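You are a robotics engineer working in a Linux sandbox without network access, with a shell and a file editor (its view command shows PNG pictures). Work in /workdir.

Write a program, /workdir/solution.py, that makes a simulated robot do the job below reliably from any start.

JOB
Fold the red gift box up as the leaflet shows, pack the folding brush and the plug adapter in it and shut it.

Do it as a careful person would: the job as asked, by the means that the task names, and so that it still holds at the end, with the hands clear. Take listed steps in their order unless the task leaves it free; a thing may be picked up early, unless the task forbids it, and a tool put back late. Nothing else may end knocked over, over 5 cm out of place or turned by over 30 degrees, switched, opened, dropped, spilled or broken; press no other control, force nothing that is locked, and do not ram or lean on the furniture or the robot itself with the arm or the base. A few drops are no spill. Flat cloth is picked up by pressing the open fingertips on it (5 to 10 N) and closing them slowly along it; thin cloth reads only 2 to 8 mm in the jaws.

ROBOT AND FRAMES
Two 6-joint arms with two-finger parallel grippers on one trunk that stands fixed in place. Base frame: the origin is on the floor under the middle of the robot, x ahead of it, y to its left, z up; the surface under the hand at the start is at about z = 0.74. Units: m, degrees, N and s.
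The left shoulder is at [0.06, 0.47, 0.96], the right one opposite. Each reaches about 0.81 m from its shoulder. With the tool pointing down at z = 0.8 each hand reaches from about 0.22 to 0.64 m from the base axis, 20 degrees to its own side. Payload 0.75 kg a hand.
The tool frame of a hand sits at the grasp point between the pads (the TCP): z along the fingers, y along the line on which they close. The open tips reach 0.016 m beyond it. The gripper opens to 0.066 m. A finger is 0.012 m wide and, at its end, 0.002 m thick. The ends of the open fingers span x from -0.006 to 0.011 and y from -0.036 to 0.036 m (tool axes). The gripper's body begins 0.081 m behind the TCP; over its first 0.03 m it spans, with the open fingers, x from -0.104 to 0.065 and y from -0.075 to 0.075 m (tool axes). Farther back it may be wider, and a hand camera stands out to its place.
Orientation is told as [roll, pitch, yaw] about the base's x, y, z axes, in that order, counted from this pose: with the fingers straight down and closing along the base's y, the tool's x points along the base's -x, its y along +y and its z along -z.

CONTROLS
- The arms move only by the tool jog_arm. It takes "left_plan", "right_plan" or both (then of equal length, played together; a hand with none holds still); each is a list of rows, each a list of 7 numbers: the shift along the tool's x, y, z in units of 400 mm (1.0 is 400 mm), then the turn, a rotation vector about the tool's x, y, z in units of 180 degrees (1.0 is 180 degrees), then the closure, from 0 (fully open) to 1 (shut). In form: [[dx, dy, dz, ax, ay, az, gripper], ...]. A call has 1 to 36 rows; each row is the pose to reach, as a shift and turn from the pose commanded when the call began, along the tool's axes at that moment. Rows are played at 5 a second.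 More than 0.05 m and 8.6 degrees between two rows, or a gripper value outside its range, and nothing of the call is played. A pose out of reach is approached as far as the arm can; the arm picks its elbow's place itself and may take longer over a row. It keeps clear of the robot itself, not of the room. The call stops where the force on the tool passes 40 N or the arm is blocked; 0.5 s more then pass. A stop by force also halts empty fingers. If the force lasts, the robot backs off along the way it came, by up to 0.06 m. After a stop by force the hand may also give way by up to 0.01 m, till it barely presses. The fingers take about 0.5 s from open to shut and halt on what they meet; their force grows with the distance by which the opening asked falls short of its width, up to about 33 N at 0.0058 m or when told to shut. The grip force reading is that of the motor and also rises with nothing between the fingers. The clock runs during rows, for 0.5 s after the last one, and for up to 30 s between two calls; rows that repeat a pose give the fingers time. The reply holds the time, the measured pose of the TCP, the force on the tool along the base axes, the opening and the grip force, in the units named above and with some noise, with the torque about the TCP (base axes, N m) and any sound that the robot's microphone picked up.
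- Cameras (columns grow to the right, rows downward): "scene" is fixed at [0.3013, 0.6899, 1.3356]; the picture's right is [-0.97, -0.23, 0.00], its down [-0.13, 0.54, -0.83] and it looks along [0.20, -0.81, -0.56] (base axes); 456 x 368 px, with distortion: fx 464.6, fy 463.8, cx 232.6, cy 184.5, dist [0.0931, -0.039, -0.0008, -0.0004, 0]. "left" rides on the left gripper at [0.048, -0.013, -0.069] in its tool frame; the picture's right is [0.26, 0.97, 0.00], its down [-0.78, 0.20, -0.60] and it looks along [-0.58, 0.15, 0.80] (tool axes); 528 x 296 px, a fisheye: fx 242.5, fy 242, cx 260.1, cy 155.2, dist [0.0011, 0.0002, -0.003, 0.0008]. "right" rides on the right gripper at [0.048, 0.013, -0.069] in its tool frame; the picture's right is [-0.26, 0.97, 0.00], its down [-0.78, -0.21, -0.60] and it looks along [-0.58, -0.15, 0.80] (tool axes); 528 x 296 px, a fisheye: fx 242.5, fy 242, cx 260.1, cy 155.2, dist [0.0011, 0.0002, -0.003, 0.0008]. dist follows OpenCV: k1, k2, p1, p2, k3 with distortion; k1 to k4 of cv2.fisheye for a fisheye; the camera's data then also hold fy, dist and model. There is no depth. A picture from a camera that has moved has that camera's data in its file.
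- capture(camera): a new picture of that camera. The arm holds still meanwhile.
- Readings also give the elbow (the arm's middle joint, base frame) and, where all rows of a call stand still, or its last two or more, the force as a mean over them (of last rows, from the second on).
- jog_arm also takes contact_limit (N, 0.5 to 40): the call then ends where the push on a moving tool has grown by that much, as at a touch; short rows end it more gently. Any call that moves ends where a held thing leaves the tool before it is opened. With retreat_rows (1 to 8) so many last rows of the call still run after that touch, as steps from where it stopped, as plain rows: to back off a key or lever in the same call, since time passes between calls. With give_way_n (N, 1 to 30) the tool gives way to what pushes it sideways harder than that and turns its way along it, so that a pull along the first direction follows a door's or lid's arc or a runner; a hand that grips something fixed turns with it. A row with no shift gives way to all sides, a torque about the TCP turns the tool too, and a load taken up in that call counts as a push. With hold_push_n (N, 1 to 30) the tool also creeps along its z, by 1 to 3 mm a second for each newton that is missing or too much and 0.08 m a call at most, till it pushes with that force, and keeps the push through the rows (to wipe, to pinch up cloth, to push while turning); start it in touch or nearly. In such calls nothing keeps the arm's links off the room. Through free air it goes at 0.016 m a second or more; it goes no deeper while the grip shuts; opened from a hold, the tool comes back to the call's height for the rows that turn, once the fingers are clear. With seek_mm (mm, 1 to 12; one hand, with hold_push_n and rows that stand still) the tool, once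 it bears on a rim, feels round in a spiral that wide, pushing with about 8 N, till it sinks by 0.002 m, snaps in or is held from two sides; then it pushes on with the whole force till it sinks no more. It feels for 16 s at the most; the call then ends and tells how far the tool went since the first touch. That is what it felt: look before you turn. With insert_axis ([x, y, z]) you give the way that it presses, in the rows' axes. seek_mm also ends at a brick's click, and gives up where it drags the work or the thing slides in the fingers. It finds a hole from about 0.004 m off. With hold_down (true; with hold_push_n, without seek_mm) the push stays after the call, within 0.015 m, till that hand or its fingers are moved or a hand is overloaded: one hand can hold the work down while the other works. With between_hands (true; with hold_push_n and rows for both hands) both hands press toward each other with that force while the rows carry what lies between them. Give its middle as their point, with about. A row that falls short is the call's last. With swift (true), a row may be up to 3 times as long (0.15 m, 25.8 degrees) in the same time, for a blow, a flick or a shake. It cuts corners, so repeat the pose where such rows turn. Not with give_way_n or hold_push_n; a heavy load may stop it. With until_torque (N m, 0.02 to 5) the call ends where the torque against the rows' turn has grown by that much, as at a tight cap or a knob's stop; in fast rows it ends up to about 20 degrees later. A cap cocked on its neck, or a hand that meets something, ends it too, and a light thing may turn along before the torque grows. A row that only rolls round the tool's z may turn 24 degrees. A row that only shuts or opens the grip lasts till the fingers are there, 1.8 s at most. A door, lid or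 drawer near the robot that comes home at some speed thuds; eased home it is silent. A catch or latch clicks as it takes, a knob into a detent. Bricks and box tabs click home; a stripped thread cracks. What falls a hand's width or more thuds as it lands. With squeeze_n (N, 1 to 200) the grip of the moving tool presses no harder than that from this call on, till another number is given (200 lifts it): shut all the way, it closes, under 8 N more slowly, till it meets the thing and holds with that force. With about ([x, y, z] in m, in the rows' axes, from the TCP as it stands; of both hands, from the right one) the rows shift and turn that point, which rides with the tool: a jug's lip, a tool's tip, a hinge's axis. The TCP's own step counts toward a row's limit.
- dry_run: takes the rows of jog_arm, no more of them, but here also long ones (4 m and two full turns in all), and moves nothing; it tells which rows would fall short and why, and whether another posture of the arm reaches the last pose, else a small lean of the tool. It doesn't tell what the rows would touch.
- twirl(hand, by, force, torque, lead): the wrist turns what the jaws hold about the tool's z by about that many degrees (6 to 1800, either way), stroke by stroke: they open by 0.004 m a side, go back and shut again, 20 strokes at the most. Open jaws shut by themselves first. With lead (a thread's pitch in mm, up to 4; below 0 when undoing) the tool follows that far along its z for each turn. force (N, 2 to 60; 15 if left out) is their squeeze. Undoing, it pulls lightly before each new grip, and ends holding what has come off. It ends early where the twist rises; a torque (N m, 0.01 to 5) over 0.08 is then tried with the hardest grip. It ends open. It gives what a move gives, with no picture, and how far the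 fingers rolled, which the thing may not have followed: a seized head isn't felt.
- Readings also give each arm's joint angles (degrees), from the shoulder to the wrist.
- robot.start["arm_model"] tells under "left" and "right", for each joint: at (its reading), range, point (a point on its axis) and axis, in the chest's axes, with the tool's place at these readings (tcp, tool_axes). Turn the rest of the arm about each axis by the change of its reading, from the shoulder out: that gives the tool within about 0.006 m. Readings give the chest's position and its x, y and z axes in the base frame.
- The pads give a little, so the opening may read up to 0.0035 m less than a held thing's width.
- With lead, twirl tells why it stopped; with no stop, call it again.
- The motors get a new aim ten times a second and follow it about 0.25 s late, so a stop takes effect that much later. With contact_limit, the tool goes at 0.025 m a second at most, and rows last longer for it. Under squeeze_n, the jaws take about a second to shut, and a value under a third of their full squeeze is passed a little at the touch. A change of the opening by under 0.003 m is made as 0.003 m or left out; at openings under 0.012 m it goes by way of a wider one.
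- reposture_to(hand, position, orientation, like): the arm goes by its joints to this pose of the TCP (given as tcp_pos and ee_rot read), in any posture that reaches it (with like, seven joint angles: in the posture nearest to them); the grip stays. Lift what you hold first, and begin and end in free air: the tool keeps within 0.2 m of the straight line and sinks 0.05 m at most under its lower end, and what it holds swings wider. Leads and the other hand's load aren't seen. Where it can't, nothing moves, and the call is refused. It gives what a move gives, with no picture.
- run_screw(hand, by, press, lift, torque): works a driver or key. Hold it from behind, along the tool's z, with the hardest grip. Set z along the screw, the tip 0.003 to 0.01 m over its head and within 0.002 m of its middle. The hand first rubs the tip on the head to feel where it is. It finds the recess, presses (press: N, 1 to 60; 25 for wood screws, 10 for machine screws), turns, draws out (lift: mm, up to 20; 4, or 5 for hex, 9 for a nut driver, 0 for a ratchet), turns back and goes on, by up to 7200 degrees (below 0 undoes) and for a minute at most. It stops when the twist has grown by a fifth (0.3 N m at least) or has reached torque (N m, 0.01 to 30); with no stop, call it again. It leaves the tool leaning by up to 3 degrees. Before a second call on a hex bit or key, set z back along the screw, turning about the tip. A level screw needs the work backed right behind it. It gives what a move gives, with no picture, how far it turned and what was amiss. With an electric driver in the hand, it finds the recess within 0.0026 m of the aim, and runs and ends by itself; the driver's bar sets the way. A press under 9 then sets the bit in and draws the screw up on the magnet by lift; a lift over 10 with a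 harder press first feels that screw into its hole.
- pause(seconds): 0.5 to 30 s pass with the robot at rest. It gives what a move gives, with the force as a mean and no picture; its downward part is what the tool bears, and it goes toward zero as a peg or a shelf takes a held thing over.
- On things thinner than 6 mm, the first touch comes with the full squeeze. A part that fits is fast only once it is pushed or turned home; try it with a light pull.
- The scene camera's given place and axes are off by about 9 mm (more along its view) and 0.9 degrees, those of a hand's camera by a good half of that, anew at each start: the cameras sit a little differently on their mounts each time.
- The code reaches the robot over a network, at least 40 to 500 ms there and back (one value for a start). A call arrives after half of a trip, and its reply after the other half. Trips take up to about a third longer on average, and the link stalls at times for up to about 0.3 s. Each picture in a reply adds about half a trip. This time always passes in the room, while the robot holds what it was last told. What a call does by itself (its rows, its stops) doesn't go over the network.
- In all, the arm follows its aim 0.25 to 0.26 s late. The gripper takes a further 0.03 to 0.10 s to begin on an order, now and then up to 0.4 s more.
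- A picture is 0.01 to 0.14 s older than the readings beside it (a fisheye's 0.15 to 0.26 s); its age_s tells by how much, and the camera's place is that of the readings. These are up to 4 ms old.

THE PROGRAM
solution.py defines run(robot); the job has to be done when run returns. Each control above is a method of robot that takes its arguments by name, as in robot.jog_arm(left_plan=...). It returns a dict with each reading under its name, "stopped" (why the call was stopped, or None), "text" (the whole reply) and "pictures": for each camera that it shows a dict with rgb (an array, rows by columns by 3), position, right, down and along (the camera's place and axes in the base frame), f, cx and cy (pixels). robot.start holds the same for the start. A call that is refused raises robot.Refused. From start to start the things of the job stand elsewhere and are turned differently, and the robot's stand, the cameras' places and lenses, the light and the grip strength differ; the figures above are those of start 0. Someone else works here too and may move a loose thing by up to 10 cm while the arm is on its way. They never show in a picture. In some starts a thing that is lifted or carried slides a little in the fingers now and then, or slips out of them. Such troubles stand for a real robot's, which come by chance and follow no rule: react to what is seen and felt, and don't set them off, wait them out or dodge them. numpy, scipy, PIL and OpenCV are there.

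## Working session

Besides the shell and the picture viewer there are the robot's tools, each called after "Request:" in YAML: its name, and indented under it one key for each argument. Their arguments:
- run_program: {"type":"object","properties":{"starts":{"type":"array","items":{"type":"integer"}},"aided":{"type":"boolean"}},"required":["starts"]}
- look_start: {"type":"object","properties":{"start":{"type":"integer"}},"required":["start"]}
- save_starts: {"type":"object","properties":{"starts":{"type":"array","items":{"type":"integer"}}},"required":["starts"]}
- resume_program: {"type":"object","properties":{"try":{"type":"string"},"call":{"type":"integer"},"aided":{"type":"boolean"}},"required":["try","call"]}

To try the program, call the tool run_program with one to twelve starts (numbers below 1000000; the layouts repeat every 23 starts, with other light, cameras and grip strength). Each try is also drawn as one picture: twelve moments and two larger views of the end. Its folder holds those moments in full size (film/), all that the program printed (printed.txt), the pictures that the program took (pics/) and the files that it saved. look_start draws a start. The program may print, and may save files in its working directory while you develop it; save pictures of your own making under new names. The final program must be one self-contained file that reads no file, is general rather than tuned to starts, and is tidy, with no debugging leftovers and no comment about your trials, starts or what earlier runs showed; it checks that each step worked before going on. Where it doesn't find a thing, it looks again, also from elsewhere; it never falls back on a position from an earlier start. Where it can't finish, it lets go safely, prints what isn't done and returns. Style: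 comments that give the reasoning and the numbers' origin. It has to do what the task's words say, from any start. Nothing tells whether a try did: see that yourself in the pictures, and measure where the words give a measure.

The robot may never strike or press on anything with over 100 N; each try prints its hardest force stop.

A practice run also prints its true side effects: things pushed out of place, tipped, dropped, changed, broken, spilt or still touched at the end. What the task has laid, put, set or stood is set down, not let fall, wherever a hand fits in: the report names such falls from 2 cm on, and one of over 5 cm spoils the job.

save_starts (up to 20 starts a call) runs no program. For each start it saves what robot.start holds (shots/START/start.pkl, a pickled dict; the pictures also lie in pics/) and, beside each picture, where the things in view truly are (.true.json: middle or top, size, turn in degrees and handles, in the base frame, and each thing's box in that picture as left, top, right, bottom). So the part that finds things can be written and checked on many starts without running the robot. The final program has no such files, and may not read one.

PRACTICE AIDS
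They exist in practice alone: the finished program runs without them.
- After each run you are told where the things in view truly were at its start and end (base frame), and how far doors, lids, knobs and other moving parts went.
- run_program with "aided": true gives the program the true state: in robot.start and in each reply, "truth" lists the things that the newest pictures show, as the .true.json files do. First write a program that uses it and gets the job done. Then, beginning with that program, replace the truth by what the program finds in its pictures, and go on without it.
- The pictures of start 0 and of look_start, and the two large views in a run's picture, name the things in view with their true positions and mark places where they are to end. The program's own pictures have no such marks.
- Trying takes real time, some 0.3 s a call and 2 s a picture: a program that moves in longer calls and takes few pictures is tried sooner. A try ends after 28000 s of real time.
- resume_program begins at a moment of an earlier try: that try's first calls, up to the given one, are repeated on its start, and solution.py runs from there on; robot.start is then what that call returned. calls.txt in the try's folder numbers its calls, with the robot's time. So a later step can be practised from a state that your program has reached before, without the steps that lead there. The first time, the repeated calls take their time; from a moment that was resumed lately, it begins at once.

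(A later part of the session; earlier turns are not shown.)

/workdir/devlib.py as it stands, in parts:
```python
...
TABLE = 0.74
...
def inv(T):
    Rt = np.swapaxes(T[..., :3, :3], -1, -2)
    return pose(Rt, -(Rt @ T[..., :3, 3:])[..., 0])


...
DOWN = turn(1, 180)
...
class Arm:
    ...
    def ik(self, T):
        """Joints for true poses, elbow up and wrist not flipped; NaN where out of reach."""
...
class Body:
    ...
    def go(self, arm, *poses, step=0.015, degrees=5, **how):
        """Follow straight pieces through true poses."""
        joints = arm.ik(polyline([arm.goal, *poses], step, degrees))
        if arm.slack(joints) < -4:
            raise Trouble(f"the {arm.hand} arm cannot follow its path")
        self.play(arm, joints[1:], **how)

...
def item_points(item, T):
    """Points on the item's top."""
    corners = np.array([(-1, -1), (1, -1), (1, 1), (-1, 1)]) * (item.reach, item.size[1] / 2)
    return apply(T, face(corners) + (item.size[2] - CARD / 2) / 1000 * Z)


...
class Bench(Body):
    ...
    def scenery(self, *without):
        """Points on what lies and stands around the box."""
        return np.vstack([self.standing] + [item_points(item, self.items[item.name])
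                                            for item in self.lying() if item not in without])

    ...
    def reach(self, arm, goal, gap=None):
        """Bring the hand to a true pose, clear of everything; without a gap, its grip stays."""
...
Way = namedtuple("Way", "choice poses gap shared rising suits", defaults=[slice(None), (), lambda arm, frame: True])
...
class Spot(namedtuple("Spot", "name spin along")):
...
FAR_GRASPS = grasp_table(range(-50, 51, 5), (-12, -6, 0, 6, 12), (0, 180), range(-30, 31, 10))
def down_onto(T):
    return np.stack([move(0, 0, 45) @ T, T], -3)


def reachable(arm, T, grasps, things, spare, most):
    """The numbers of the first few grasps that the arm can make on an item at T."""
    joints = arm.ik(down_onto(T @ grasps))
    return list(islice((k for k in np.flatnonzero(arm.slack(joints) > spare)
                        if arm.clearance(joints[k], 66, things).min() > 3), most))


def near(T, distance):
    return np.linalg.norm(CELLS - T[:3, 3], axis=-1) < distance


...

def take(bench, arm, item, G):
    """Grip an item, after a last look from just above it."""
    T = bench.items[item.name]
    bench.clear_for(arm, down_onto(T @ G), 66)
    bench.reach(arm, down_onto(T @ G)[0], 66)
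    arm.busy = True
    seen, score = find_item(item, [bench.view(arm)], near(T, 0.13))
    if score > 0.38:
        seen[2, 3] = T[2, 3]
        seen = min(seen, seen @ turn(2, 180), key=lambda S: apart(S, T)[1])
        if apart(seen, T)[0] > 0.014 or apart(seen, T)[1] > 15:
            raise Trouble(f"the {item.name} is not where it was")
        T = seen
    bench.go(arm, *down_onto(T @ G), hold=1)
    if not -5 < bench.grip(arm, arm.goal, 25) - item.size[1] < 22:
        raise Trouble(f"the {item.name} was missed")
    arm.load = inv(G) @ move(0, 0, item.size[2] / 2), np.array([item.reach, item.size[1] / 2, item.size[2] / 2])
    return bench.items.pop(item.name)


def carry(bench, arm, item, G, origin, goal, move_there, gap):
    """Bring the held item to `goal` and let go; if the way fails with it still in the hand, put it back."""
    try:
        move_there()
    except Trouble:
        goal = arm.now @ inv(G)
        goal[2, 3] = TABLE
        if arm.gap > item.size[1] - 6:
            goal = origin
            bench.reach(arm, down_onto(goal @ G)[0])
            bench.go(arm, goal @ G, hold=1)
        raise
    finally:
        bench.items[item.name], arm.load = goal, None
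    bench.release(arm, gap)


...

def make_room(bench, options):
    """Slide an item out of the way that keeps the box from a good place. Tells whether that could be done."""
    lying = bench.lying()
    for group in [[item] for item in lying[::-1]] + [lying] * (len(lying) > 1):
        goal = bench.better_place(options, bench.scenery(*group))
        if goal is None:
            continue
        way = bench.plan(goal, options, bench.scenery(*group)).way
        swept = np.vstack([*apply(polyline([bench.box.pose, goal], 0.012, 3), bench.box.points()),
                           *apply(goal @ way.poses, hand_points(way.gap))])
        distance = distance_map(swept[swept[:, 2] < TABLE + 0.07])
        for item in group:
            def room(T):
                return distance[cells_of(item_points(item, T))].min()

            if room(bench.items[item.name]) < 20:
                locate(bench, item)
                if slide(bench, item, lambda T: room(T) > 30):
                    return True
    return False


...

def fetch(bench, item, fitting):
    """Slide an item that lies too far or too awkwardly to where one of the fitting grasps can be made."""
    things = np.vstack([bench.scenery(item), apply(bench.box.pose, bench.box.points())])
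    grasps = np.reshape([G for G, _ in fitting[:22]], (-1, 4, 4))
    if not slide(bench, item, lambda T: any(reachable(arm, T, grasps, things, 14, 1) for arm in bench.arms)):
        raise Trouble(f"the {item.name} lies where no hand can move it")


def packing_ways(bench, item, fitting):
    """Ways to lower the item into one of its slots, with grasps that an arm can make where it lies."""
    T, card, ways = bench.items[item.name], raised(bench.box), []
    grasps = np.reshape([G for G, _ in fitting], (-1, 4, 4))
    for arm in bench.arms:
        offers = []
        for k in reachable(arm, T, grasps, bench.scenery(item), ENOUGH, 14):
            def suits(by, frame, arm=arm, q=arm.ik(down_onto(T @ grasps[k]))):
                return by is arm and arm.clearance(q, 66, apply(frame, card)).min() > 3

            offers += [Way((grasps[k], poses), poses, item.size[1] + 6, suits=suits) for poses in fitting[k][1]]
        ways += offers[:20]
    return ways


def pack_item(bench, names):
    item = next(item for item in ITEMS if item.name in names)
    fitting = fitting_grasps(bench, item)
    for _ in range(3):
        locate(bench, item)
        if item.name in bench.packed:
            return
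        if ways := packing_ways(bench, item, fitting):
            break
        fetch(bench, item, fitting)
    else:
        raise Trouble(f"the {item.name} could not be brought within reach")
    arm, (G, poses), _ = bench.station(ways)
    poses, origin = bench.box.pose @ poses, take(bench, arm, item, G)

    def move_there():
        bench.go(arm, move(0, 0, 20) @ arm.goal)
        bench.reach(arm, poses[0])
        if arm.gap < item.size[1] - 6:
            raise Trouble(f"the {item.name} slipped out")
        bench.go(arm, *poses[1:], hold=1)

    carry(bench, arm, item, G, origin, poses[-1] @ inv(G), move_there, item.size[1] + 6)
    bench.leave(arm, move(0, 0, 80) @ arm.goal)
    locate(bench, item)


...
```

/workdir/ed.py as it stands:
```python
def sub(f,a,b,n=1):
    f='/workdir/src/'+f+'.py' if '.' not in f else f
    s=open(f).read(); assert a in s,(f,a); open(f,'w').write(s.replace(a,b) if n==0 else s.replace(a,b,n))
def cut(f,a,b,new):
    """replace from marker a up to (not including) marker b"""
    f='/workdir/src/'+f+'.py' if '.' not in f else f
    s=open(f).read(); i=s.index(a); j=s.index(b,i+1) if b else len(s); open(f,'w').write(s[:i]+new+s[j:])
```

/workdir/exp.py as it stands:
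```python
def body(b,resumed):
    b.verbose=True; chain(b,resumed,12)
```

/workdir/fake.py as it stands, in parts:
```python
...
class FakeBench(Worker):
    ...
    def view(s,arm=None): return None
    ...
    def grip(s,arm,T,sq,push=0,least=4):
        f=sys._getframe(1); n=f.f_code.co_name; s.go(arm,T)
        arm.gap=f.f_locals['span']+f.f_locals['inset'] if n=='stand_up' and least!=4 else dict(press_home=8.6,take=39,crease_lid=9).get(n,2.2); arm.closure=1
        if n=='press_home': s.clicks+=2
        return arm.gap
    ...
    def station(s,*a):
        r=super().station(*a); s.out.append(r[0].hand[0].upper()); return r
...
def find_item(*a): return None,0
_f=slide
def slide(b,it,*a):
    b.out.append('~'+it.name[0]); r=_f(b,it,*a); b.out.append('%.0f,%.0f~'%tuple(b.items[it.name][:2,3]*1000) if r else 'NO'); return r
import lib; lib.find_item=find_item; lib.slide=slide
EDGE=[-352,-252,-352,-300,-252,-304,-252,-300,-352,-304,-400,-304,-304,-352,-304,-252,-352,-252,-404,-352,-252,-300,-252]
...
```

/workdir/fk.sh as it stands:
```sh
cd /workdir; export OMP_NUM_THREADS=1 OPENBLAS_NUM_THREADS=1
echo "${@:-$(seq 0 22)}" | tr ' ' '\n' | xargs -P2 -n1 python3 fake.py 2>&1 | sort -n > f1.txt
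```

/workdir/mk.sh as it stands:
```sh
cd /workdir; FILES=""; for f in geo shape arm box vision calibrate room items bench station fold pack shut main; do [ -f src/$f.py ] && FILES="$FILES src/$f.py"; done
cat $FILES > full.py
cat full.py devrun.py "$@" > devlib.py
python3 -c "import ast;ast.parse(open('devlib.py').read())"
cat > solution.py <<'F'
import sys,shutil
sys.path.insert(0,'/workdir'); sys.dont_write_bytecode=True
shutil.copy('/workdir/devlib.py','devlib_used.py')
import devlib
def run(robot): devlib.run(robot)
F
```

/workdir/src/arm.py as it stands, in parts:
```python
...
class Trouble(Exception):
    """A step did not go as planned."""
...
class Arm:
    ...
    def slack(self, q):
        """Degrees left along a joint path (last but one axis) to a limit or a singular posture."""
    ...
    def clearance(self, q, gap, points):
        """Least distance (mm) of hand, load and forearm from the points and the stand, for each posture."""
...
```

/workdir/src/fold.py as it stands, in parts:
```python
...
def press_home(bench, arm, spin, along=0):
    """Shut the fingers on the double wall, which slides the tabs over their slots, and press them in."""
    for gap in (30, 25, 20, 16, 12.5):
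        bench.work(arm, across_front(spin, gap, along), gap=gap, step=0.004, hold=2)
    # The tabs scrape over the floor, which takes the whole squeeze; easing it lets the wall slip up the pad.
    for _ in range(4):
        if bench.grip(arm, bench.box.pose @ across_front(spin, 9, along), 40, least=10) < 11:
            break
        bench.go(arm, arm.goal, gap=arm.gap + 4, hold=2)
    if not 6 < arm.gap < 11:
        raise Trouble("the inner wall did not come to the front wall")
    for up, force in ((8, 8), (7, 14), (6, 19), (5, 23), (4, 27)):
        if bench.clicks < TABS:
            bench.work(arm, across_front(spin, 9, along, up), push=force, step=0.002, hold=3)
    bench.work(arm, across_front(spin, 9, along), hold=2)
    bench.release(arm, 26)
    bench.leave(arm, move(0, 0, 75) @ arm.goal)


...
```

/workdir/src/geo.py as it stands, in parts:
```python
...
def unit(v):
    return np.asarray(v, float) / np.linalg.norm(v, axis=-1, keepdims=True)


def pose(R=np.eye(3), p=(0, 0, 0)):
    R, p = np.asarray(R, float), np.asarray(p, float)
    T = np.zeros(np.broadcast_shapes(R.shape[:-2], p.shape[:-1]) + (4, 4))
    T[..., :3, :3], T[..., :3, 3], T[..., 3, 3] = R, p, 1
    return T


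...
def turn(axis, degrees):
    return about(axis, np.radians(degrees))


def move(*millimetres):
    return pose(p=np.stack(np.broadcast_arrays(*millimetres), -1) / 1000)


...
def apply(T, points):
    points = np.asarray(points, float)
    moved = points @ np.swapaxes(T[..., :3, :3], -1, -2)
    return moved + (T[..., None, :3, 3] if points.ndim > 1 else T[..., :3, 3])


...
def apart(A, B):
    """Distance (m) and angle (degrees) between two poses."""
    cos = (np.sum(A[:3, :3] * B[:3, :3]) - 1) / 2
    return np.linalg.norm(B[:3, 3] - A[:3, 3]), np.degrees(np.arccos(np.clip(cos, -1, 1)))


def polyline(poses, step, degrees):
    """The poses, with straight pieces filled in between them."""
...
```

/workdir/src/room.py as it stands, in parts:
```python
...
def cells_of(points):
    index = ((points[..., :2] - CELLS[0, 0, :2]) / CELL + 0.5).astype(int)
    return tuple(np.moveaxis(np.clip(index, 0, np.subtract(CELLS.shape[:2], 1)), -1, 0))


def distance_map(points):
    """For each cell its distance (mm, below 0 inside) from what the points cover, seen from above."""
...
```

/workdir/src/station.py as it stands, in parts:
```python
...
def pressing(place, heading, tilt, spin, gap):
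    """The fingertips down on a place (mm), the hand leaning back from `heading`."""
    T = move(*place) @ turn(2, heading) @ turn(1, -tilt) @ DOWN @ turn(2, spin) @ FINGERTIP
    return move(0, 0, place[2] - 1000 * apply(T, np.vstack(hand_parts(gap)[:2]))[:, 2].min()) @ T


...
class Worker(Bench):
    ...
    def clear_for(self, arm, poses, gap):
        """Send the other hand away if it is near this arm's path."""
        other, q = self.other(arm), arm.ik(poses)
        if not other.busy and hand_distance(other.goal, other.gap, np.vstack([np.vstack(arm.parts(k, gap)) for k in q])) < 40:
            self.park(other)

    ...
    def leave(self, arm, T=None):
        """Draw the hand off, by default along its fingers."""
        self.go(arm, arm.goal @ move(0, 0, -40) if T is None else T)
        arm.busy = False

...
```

```bash
cd /workdir; cat > e.py <<'E'
from ed import *
cut('pack','def take','def carry','''def close_in(bench, arm, item, G, gap):
    """Bring the hand down to an item, after a last look from just above it. Gives the item's pose."""
    T = bench.items[item.name]
    bench.clear_for(arm, down_onto(T @ G), gap)
    bench.reach(arm, down_onto(T @ G)[0], 66)
    arm.busy = True
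    seen, score = find_item(item, [bench.view(arm)], near(T, 0.13))
    if score > 0.38:
        seen[2, 3] = T[2, 3]
        seen = min(seen, seen @ turn(2, 180), key=lambda S: apart(S, T)[1])
        if apart(seen, T)[0] > 0.014 or apart(seen, T)[1] > 15:
            raise Trouble(f"the {item.name} is not where it was")
        T = seen
    bench.go(arm, *down_onto(T @ G), gap=gap, hold=1)
    return T


def take(bench, arm, item, G):
    bench.items[item.name] = close_in(bench, arm, item, G, 66)
    if not -5 < bench.grip(arm, arm.goal, 25) - item.size[1] < 22:
        raise Trouble(f"the {item.name} was missed")
    arm.load = inv(G) @ move(0, 0, item.size[2] / 2), np.array([item.reach, item.size[1] / 2, item.size[2] / 2])
    return bench.items.pop(item.name)


''')
cut('pack','def slide','def make_room','''def with_box(bench, things):
    return np.vstack([things, apply(bench.box.pose, bench.box.points())])


def low_distance(points):
    """The distance map of what is low enough to be in a sliding thing's way."""
    return distance_map(points[points[:, 2] < TABLE + 0.07])


def plan_slide(bench, item, things, wanted, grasps=FAR_GRASPS, turns=range(-80, 81, 20)):
    """An arm, its grasp and the item's path over the table to the nearest place that is wanted; or None."""
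    T, distance = bench.items[item.name], low_distance(things)

    def margin(T):
        points = item_points(item, T)
        return min(distance[cells_of(points)].min(), 1000 * (points[..., 1].min() - bench.edge) - 20)

    offers = [(arm, grasps[k]) for arm in bench.arms for k in reachable(arm, T, grasps, things, 3, 12)]
    moves = sorted(product(range(30, 200, 20), range(0, 360, 20), turns), key=lambda m: m[0] + abs(m[2]))
    for far, heading, turned in moves * bool(offers):
        goal = pose(p=turn(2, heading)[:3, 0] * far / 1000) @ T @ turn(2, turned)
        path = polyline([T, goal], 0.012, 4)
        if margin(goal) > 20 and margin(path) > min(margin(T), 10) - 2 and wanted(goal):
            for arm, G in offers:
                q = arm.ik(np.array([*path, move(0, 0, 45) @ goal]) @ G)
                if arm.slack(q) > 3 and arm.clearance(q, 66, things).min() > 3:
                    return arm, G, path


def slide(bench, item, arm, G, path):
    """Move an item along the table between the fingers."""
    bench.clear_for(arm, path @ G, 66)
    carry(bench, arm, item, G, take(bench, arm, item, G), path[-1],
          lambda: bench.go(arm, *move(0, 0, 3) @ path[1:] @ G, path[-1] @ G, hold=1), 66)
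    bench.leave(arm, down_onto(path[-1] @ G)[0])


def drag(bench, item, arm, G, path):
    """Draw an item along the table with the fingertips on its top."""
    close_in(bench, arm, item, G, 16)
    bench.go(arm, arm.goal, push=7, hold=1)
    bench.items[item.name] = path[-1]
    bench.go(arm, *path[1:] @ G, push=2 * unit((path[-1] - path[0])[:3, 3]) - 7 * Z, hold=1)
    bench.leave(arm, down_onto(path[-1] @ G)[0])


''')
sub('pack','''        distance = distance_map(swept[swept[:, 2] < TABLE + 0.07])
''','''        distance = low_distance(swept)
''')
sub('pack','''                if slide(bench, item, lambda T: room(T) > 30):
                    return True
''','''                if plan := plan_slide(bench, item, with_box(bench, bench.scenery(item)), lambda T: room(T) > 30):
                    slide(bench, item, *plan)
                    return True
''')
cut('pack','def fetch','def packing_ways','''def clear_box_of(bench, item, arm, G, path):
    """Move the box out of the way of an item's slide."""
    q, card = arm.ik(down_onto(path[::2] @ G).reshape(-1, 4, 4)), bench.box.points()[::2]
    distance = distance_map(item_points(item, path).reshape(-1, 3))

    def suits(_, frame):
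        points = apply(frame, card)
        return distance[cells_of(points)].min() > 30 and arm.clearance(q, 66, points).min() > 10

    bench.station([Way(None, np.array([move(0, 0, 80) @ turn(2, spin) @ DOWN]), 66, suits=suits) for spin in (0, 180)])


def fetch(bench, item, fitting):
    """Slide an item to where one of the fitting grasps can be made; if it is too far to be gripped, drag it nearer."""
    neat, around = np.reshape([G for G, _ in fitting[:22]], (-1, 4, 4)), bench.scenery(item)
    presses = np.array([pressing((0, 0, item.size[2]), heading, tilt, spin, 16)
                        for tilt, heading, spin in product((20, 30, 40, 50), range(0, 360, 20), (0, 180))])
    for means, later, spare, how in ((slide, neat, 14, ()), (drag, FAR_GRASPS, 12, (presses, [0]))):
        for things in (with_box(bench, around), around):
            def wanted(T):
                return any(reachable(arm, T, later, things, spare, 1) for arm in bench.arms)

            if plan := plan_slide(bench, item, things, wanted, *how):
                if things is around:
                    clear_box_of(bench, item, *plan)
                return means(bench, item, *plan)
    raise Trouble(f"the {item.name} lies where no hand can move it")


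''')
sub('pack','    for _ in range(3):\n        locate','    for _ in range(4):\n        locate')
sub('fake.py',"""    b.out.append('~'+it.name[0]); r=_f(b,it,*a); b.out.append('%.0f,%.0f~'%tuple(b.items[it.name][:2,3]*1000) if r else 'NO'); return r
""","""    b.out.append('~'+it.name[0]); r=_f(b,it,*a); b.out.append('%.0f,%.0f~'%tuple(b.items[it.name][:2,3]*1000)); return r
_d=drag
def drag(b,it,*a):
    b.out.append('DRAG'); _d(b,it,*a); b.out.append('%.0f,%.0f~'%tuple(b.items[it.name][:2,3]*1000))
""")
sub('fake.py','lib.slide=slide','lib.slide=slide; lib.drag=drag')
E
python3 e.py; sh mk.sh exp.py; time sh fk.sh; cut -c1-330 f1.txt
```

```text
                                                   ~~~~^^^^^^^^
                   ~~~~~~~~~~~~~^^^^^^^^^^^^^^^^^^^^^^^^^^^^^^^^^^^^^^^^^^^^^^^^^^^^^^^^^^^^^^^^^^^^^^^^^^^^^^^^^
             ~~~~~~~~~^^^^^^^^^^^^^^^
          ^^^^^^^^^^^^^^^^^^^^^^^^^^^^^^^^^^^^^^^^^^^^^^^^^^^^
    arm, spot, _ = bench.station([Way(spot, spot.poses, 66, rising=family(spot.name)) for spot in spots(*names)])
    elif not make_room(self, options):
    r=super().station(*a); s.out.append(r[0].hand[0].upper()); return r
    way = bench.plan(goal, options, bench.scenery(*group)).way
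    while todo:=[k for k in names if not done(k)]: step(b,todo); b.look()
  File "/workdir/fake.py", line 37, in station
  File "/workdir/fake.py", line 54, in <module>
  File "src/fold.py", line 109, in raise_panel
  File "src/pack.py", line 163, in make_room
  File "src/station.py", line 208, in station
0 18s shifts 7 rows 4076 |rpaR(360,-144,-20)(370,-150,-20)pRpp|osipRR|feaRRRp(355,-150,-20)pR|cfrRp|rin(340,-110,-0)Rp|pta|rpaL(310,-250,-30)pRpp|rbap(310,10,-0)pL|pit~f564,98~LR|cliLp|tli(385,50,80)L|pliL
AttributeError: 'NoneType' object has no attribute 'way'
Traceback (most recent call last):
1 15s shifts 3 rows 3640 |rpaRpRpp|osiRpR|feapLRR(310,10,-20)L|cfr(344,10,-12)Rp|rinRp|pta|rpaLL|rbapL|pitR~p595,198~LLOW-0/53|cliLp|tlip(382,47,74)LLOW4/-3|pliL
2 17s shifts 6 rows 4056 |rpaR(400,-170,-0)R|osiRpR|feaRRpR(355,-170,0)R|cfrRp|rin(340,-110,0)Rp|pta|rpaL(325,-270,-20)pRpp|rbap(325,10,0)pL|pit~f521,-44~RR|cliLp|tli(385,50,80)L|pliL
3 15s shifts 5 rows 3745 |rpaR(415,-110,-10)pR|osipRR|feaRpRRp(310,-10,-10)L|cfrRp|rinRp|pta|rpaL(325,-50,-20)L|rbapL|pit~f574,133~LRLOW1/20|cliLp|tli(371,26,56)(385,50,80)L|pliL
4 17s shifts 10 rows 4027 |rpaL(350,-44,34)(370,-70,30)R|osiR(355,10,30)L|feaLR(385,-30,30)pL(355,-50,20)R|cfr(400,30,20)Rp|rinRp|pta|rpa(400,30,30)L(445,30,120)R|rba(348,49,-166)pRLOW16/-2|pitL~p545,-117~R|cliRp|tli(385,50,80)L|pliL
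5 15s shifts 7 rows 3889 |rpapLppL|osiLpL|feaLpLRp(340,-30,20)R|cfr(366,-13,20)(400,10,20)Rp|rinRp|pta|rpa(400,10,30)L(445,-70,10)L|rba(370,30,-0)L|pitDRAG654,142~~f569,111~LR|cliLp|tli(385,50,80)L|pliL
6 14s shifts 6 rows 3861 |rpaR(370,-30,-40)pRpp|osiLR|feaRpLR(310,-70,-40)R|cfr(370,-50,-10)Rp|rinp(370,-10,0)Rp|pta|rpaL(400,-10,0)L|rbapL|pit~f597,147~LR|cliLp|tli(385,50,80)L|pliL
8 16s shifts 6 rows 3960 |rpaR(400,-150,0)R|osiRpR|feaRRpR(355,-170,-0)R|cfrRp|rin(340,-110,0)Rp|pta|rpaL(325,-270,-20)pRpp|rbap(325,10,-0)pL|pit~f509,-43~RR|cliLp|tli(385,50,80)L|pliL
9 13s shifts 6 rows 3810 |rpaR(400,-130,-0)R|osipRR|feaRRpRp(310,-30,0)L|cfr(325,-50,-0)Rp|rinRp|pta|rpaL(400,-110,-0)L|rba(310,-10,0)pL|pit~f567,126~LR|cliLp|tli(385,50,80)L|pliL
10 20s shifts 6 rows 3896 |rpaRpR|osiRR|feaRRpR(370,-190,-20)R|cfrRp|rin(340,-170,-0)Rp|pta|rpa(340,-170,10)L(325,-270,-20)pRpp|rbap(310,-10,0)pL|pit~f516,37~LR|cliLp|tli(370,10,80)L|pliL
11 13s shifts 8 rows 3993 |rpaR(378,-64,6)(400,-70,10)R|osiR(370,-90,10)R|feaRRpR(310,-50,10)L|cfr(370,-50,10)Rp|rinRp|pta|rpaL(400,-110,-0)L|rba(310,-10,0)pL|pit~f560,96~LR|cliLp|tli(385,50,80)L|pliL
12 18s shifts 8 rows 4023 |rpaR~p582,-158~(378,-65,10)(400,-70,10)R|osiR(370,-90,10)R|feaRRpR(310,-50,10)L|cfr(370,-50,10)Rp|rinRp|pta|rpaL(400,-110,0)L|rba(310,-10,0)pL|pit~f530,61~LR|cliLp|tli(385,50,80)L|pliL
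13 15s shifts 9 rows 4098 |rpaR(400,-130,10)R|osiRR|feaRRpR(340,-150,10)R|cfr(370,-150,10)Rp|rin(370,-110,10)Rp|pta|rpaL(310,-250,-30)pRpp|rbap(310,10,0)pL|pitR(310,-30,0)R|cliLp|tli(366,29,59)(385,50,80)L|pliL
14 12s shifts 6 rows 3957 |rpaR(400,-90,-0)R|osipRR|feaRpRR(340,-10,-0)LLOW-1/30|cfrRp|rinRp|pta|rpa(325,-10,10)L(400,-70,-0)L|rba(370,30,-0)L|pit~f525,-58~R~p626,-227~R|cliLp|tli(385,50,80)L|pliL
15 12s shifts 5 rows 3948 |rpaR(370,-10,30)L|osiRLpp|feaLRpL(340,-30,20)R|cfr(400,-30,20)RpLOW35/-3|rinRp|pta|rpaL(400,-30,-0)L|rbapL|pit~f592,143~L~p574,-124~R|cliLp|tli(385,50,80)L|pliL
16 15s shifts 6 rows 4037 |rpaR(389,-169,-0)pRpp|osipRR|feaRRpR(355,-170,-0)R|cfrRp|rin(340,-110,0)Rp|pta|rpaL(310,-250,-30)pRpp|rbap(310,10,0)pL|pit~f537,109~LRLOW-1/41|cliLp|tli(385,50,80)L|pliL
17 11s shifts 4 rows 3919 |rpapLppL|osipLL|feaLRpLp(340,-30,20)R|cfr(400,-30,20)RpLOW35/-3|rinRp|pta|rpaL(400,-30,0)L|rbapL|pit~f588,171~LR|cliLp|tli(385,50,80)L|pliL
18 16s shifts 6 rows 4012 |rpaR(400,-170,20)R|osiRR|feaRRpR(400,-210,20)R|cfrRp|rin(370,-170,20)Rp|pta|rpaL(325,-270,-20)pRpp|rbap(310,-10,0)pL|pit~f483,26~L~p540,-96~R|cliLp|tli(370,10,80)L|pliL
19 13s shifts 8 rows 4107 |rpaR(351,-152,21)RLOW13/-3|osiRR|feaRR(385,-150,20)pR(340,-150,10)R|cfr(370,-150,10)Rp|rin(370,-110,10)Rp|pta|rpaL(400,-110,-0)L|rba(370,30,0)pL|pit~f547,68~L~p629,-253~R|cliLp|tli(385,50,80)L|pliL
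20 17s shifts 8 rows 4277 |rpaR(334,10,-8)p(385,110,20)pLpp|osiLpL|feaLpLpL(370,170,10)pL|cfr(370,110,10)Rp|rinp(340,70,10)Rp|pta|rpa(340,50,20)L(400,-10,0)L|rbapL|pitLRLOW-1/48|cliLp|tli(385,50,80)L|pliL
21 11s shifts 6 rows 3677 |rpaR(370,-90,-30)pRpp|osiRpR|feapLRR(325,-90,-40)R|cfr(355,-90,-10)Rp|rinRp|pta|rpaL(355,-90,0)L|rba(325,10,0)L|pitRR|cliLp|tli(385,50,80)L|pliL
22 12s shifts 5 rows 3972 |rpa(385,-10,37)LpLpp|osiRL|feaLpLRp(340,-30,20)RLOW3/-3|cfrp(400,-30,20)RpLOW6/-3|rinRp|pta|rpaL(400,-30,-0)L|rbapL|pit~f613,169~L~p583,-164~R|cliLp|tli(385,50,80)L|pliL
real	2m58.762s
user	5m43.017s
sys	0m4.435s
```

```bash
cd /workdir && ls && wc src/*.py && cat src/station.py
```

```text
cal1.pkl
cal5.pkl
cal6.pkl
d.txt
dev.py
devlib.py
devrun.py
draw.py
e.py
ed.py
exp.py
exp2.py
exp3.py
exp_wings.py
explib.py
f1.txt
f2.txt
fake.py
fk.sh
full.py
lg.sh
lib.py
mk.sh
mont.py
old
old2
pics
resume.pkl
rs.py
runs
shots
sm.sh
solution.py
src
st.sh
start0
t.py
t1.py
t2.py
t3.py
t_g.py
t_g2.py
t_ortho.py
v
   268   1652  12989 src/arm.py
   226   1275  10659 src/bench.py
   110    605   4766 src/box.py
    71    445   3475 src/calibrate.py
   311   2067  15688 src/fold.py
   128    562   3800 src/geo.py
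   109    775   5493 src/items.py
    35    180   1652 src/main.py
   261   1528  12051 src/pack.py
    75    467   3565 src/room.py
    54    422   2556 src/shape.py
   154   1077   7792 src/shut.py
   284   1827  14776 src/station.py
   224   1509  11356 src/vision.py
  2310  14391 110618 total


# ------------------------------------------------ where and how to do a step
# The arms reach only parts of the blank, so each step offers its ways as paths in the box's
# frame, and the box is moved when none of them can be followed where it lies.

# `shared` picks the poses during which the other hand holds the box; `rising` names the panels
# that leave the table; `suits` may rule out arms and places.
Way = namedtuple("Way", "choice poses gap shared rising suits", defaults=[slice(None), (), lambda arm, frame: True])
Plan = namedtuple("Plan", "merit arm way hold")
ENOUGH, PLENTY = 6, 20            # degrees or mm to spare along a way


def straddle(hinge, roll, gap, spin, out=0, along=0, up=0):
    """One fingertip at a crease and the other `gap` farther out, rolled up about the first."""
    return (hinge @ move(out, along, up) @ turn(1, -roll) @ turn(2, -90 * spin) @ DOWN
            @ move(0, spin * gap / 2, 0) @ FINGERTIP)


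def pressing(place, heading, tilt, spin, gap):
    """The fingertips down on a place (mm), the hand leaning back from `heading`."""
    T = move(*place) @ turn(2, heading) @ turn(1, -tilt) @ DOWN @ turn(2, spin) @ FINGERTIP
    return move(0, 0, place[2] - 1000 * apply(T, np.vstack(hand_parts(gap)[:2]))[:, 2].min()) @ T


def raised(box):
    """Points on the card that stands off the table."""
    points = box.points()
    return points[points[:, 2] > 0.008]


def off_stand(frames, points):
    """Distance (mm) of card from the robot's stand, which overhangs the table: only flat card fits under it."""
    return 1000 * (apply(frames, points)[..., 0].min(-1, initial=1) - STAND[0])


def holds(boxes, places, gap, tilts=(12, 22, 32)):
    """Ways to press the blank down at one of the places, clear of its walls in each of these states."""
    walls, ways = np.vstack([raised(box) for box in boxes]), []
    for place, heading, tilt, spin in product(places, range(0, 360, 15), tilts, (0, 180)):
        T = pressing((*place, CARD), heading, tilt, spin, gap)
        poses = np.array([T @ move(0, 0, -30), T])
        if hand_distance(poses, gap, walls).min() > 4:
            ways.append(Way(None, poses, gap))
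    return ways


def wall_grips(box):
    """Ways to pinch a standing wall from above: over it, around it and shut on it."""
    ways = []
    for name, spin in product(SIDES + ["front"] * int(box.locked), (1, -1)):
        thick, lean = 10 if name == "front" else CARD, 57 * np.cos(np.radians(box[name]))
        inside, gap = min(lean, 0) + CARD / 2 - thick - 8, abs(lean) + thick + 16
        poses = np.array([straddle(box.hinge(name), 0, gap, spin, inside, up=up) for up in (70, 12)]
                         + [straddle(box.hinge(name), 0, thick, spin, CARD / 2 - thick, up=12)])
        if box[name] > 55 and hand_distance(poses, gap, box.points(family("lid"))).min() > 10:
            ways.append(Way(name, poses, gap))
    return ways


def partners(way, offers):
    """The other hand's offers that keep clear of a way: the ways, their poses and their distances."""
    if offers is None:
        return None
    poses = np.array([offer.poses for offer in offers])
    hand = apply(way.poses[way.shared], hand_points(way.gap)).reshape(-1, 3)
    room = np.array([hand_distance(offer.poses[-1], offer.gap, hand) for offer in offers])
    keep = np.flatnonzero(room > 5)
    return [offers[k] for k in keep], poses[keep], room[keep]


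class Worker(Bench):
    """Chooses among ways, moves the box to suit them, and has the moves that all steps share."""

    holder = None                 # the arm that last held the box down
    failures = 0                  # how often the present step has been tried in vain
    berth = 4                     # mm by which the card is to pass other things

    def ease(self, arm, T, gap, scenery):
        """What the arm has to spare along true poses: to its limits, the stand, the table's edge and things."""
        q = arm.ik(T)
        slack = arm.slack(q)
        if slack < 0:
            return slack
        return min(slack, arm.off_stand(q, gap).min() + 5, 1000 * (T[:, 1, 3].min() - self.edge) - 15,
                   hand_distance(T, gap, scenery).min() - 4)

    def plan(self, frame, options, scenery):
        """The best arm, way and hold with the box at `frame`, or None."""
        best = Plan(0, None, None, None)
        for arm, (way, offers) in product(self.arms, options):
            ease = min(self.ease(arm, frame @ way.poses, way.gap, scenery), PLENTY)
            if ease < ENOUGH or off_stand(frame, self.box.points(way.rising)) < 0 or not way.suits(arm, frame):
                continue
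            if offers is None:
                best = max(best, Plan(ease + PLENTY, arm, way, None), key=lambda plan: plan.merit)
                continue
            other, (hold_ways, poses, room) = self.other(arm), offers
            joints, room = other.ik(frame @ poses), np.minimum(room, PLENTY)
            slack = np.minimum(other.slack(joints), ease)
            bounds = (slack + room) * (slack >= ENOUGH)
            for k in np.argsort(-bounds)[:8]:
                if bounds[k] > best.merit:
                    hold = hold_ways[k]
                    both = min(ease, self.ease(other, frame @ hold.poses, hold.gap, scenery))
                    links = np.vstack(other.parts(joints[k, -1], hold.gap)[-2:])
                    free = np.all(arm.clearance(arm.ik(frame @ way.poses[way.shared]), way.gap, links) > 10)
                    if free and both >= ENOUGH and both + room[k] > best.merit:
                        best = Plan(both + room[k], arm, way, hold)
        return best if best.arm else None

    def better_place(self, options, scenery):
        """Where to slide the box next, weighing the way there against what is then to spare; or None."""
        box, distance = self.box, distance_map(scenery)
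        card = box.points()
        low = card[card[:, 2] < 0.07]
        walls = card[(card[:, 2] > 0.008) & (card[:, 2] < STAND[1] - TABLE)]

        def margins(frames):
            points = apply(frames, low)
            # Flat panels may jut 25 mm over the table's edge, and reach 65 mm under the stand.
            return np.stack([distance[cells_of(points)].min(-1) - self.berth,
                             1000 * (points[..., 1].min(-1) - self.edge) + 25,
                             off_stand(frames, low) + 65, off_stand(frames, walls)], -1)

        def free(start, end):
            return np.all(margins(polyline([start, end], 0.005, 1)) > now - 1)

        def cost_from(place):
            return np.hypot(x - place["x"], y - place["y"]) / 25 + np.abs(wrap(yaw - place["yaw"])) / (10 if box.locked else 4)

        # A flat blank can be dragged but not turned: the fingertips have too little leverage on it.
        yaws = range(-180, 180, 10) if wall_grips(box) else [box["yaw"]]
        x, y, yaw = np.array(list(product(range(250, 460, 15), range(-290, 200, 20), yaws))).T
        places, cost, now = box.but(x=x, y=y, yaw=yaw).pose, cost_from(box), np.minimum(margins(box.pose), 0)
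        room, best, blocked = np.zeros(len(places)), (-np.inf, None), (-np.inf, None)
        for batch in np.array_split(np.argsort(cost), 60):
            if 2 * PLENTY - cost[batch[0]] < best[0]:
                break
            room[batch] = margins(places[batch]).min(-1)
            batch = batch[room[batch] > 0]
            slack = np.max([arm.slack(arm.ik(places[batch, None] @ way.poses))
                            * (off_stand(places[batch], box.points(way.rising)[::2]) > 6)
                            for arm, (way, _) in product(self.arms, options)], 0)
            for k, spare, price in zip(batch, slack, cost[batch] + np.maximum(15 - room[batch], 0) / 3):
                if spare >= ENOUGH + 2 and min(spare, PLENTY) + PLENTY - price > best[0]:
                    plan = self.plan(places[k], options, scenery)
                    if plan and plan.merit - price > best[0] and free(box.pose, places[k]):
                        best = plan.merit - price, places[k]
                    elif plan and plan.merit - price > blocked[0]:
                        blocked = plan.merit - price, places[k]
        if best[1] is None and blocked[1] is not None:
            # There is no straight way, so the box goes by a roomy place between.
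            detours = np.argsort(cost + cost_from(box.at(blocked[1])) - np.minimum(room, 20) / 4)
            return next((via for via in places[detours[room[detours] > 0][:600]]
                         if free(via, blocked[1]) and free(box.pose, via)), None)
        return best[1]

    def shift_box(self, goal, scenery):
        """Slide the box toward a pose, as far as one grip goes: by a wall or, while flat, by pressing on it."""
        path, best = polyline([self.box.pose, goal], 0.012, 3), ((1, 0),)
        for grips in (wall_grips(self.box), holds([self.box], [(0, 0), (0, 185)][:1 + (not self.box["back"])], 66, (12,))):
            for arm, grip in product(self.arms, grips):
                if self.ease(arm, path[0] @ grip.poses, grip.gap, scenery) > 2:
                    eases = np.array([self.ease(arm, F @ grip.poses, grip.gap, scenery) for F in path] + [0])
                    count = np.argmax(eases <= 2)
                    best = max(best, ((count, eases[:count].min()), arm, grip), key=lambda entry: entry[0])
            if best[0][0] > 1:
                break
        else:
            raise Trouble("the box cannot be taken hold of to move it")
        (count, _), arm, grip = best
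        self.clear_for(arm, path[:count] @ grip.poses[-1], grip.gap)
        self.approach(arm, grip.poses[0], grip.gap)
        self.work(arm, grip.poses[1])
        F = path[count - 1]
        if grip.choice:
            if self.grip(arm, self.box.pose @ grip.poses[2], 15) < 1.2:
                raise Trouble("the wall was missed")
            try:
                self.go(arm, *path[1:count] @ grip.poses[2], hold=2)
            finally:
                if apart(arm.now, F @ grip.poses[2])[0] > 0.006:
                    self.berth += 8       # it has run into something that the survey made too small
                self.box = self.box.at(arm.now @ inv(grip.poses[2]))
        else:
            # Fingertips slip on card unless they press hard, and then they lag: so they also push ahead.
            self.go(arm, arm.goal, push=8, hold=1)
            ahead = (F @ grip.poses[1] - arm.goal)[:3, 3]
            self.go(arm, *path[1:count] @ grip.poses[1], push=3.5 * unit(ahead) - 8 * Z, degrees=3, hold=2)
            self.box = self.box.at(F)
        self.release(arm, grip.gap, self.box.pose @ grip.poses[1])
        self.leave(arm, self.box.pose @ grip.poses[0])
        self.look()

    def station(self, ways, offers=None):
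        """Choose an arm and one of the ways, and for the other arm one of the offers; move the box if need be."""
        options = [(way, partners(way, offers)) for way in ways]
        options = [(way, offers) for way, offers in options if offers is None or offers[0]]
        for _ in range(7):
            scenery = self.scenery()
            plan = self.plan(self.box.pose, options, scenery)
            if plan:
                self.clear_for(plan.arm, self.box.pose @ plan.way.poses, plan.way.gap)
                return plan.arm, plan.way.choice, plan.hold
            if (goal := self.better_place(options, scenery)) is not None:
                self.shift_box(goal, scenery)
            elif not make_room(self, options):
                break
        raise Trouble("the box cannot be got to where the next step is within reach")

    # ---- shared moves

    def clear_for(self, arm, poses, gap):
        """Send the other hand away if it is near this arm's path."""
        other, q = self.other(arm), arm.ik(poses)
        if not other.busy and hand_distance(other.goal, other.gap, np.vstack([np.vstack(arm.parts(k, gap)) for k in q])) < 40:
            self.park(other)

    def work(self, arm, *poses, **how):
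        """Follow poses in the box's frame."""
        self.go(arm, *self.box.pose @ np.array(poses), **how)

    def approach(self, arm, T, gap):
        """Come to a pose in the box's frame and, unless the other hand has the box, make sure it is there."""
        self.reach(arm, self.box.pose @ T, gap)
        arm.busy = True
        if not self.other(arm).busy:
            self.glance(arm)

    def hold(self, arm, way, force):
        self.holder = arm
        self.approach(arm, way.poses[0], way.gap)
        self.work(arm, way.poses[1], step=0.008)
        self.go(arm, arm.goal, push=force, hold=1)

    def grip(self, arm, T, squeeze, push=0.0, least=4):
        """Shut the fingers with that force (N) till they go no farther or are within `least`. Gives the opening."""
        for _ in range(6):
            before = arm.gap
            self.go(arm, T, gap=0, push=push, hold=4, squeeze_n=squeeze)
            if abs(arm.gap - before) < 1.5 or arm.gap < least:
                break
        return arm.gap

    def release(self, arm, gap, T=None):
        if abs(arm.gap - gap) > 3:
            self.go(arm, arm.goal if T is None else T, gap=gap, hold=5, squeeze_n=200)

    def leave(self, arm, T=None):
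        """Draw the hand off, by default along its fingers."""
        self.go(arm, arm.goal @ move(0, 0, -40) if T is None else T)
        arm.busy = False

    def anchor(self, arm, T):
        """The hand has drawn the blank along, and stands at that pose in its frame."""
        shift = 1000 * (arm.now - self.box.pose @ T)[:, 3]
        self.box = self.box.but(x=self.box["x"] + shift[0], y=self.box["y"] + shift[1])

    def back_off(self):
        """After trouble: let go of the card and get the hands off it."""
        for arm in sorted(self.arms, key=lambda arm: arm is self.holder):
            moves = [lambda: self.release(arm, min(arm.gap + 16, 66)), lambda: self.leave(arm),
                     lambda: self.go(arm, move(0, 0, 40) @ arm.goal)]
            for step in moves * arm.busy:
                try:
                    step()
                except Trouble:
                    pass
            arm.busy = False

    def persist(self, step, names, done):
        """Repeat a step, which sees to one of the names, until a look shows all of them done."""
        self.failures = 0
        while todo := [name for name in names if not done(name)]:
            if self.failures > 5:
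                raise Trouble(f"it did not work with: {', '.join(todo)}".replace("_", " "))
            try:
                step(self, todo)
            except Trouble as trouble:
                print(f"Starting the step over: {trouble}.")
                self.back_off()
            self.look()
            self.failures += not any(map(done, todo))
```

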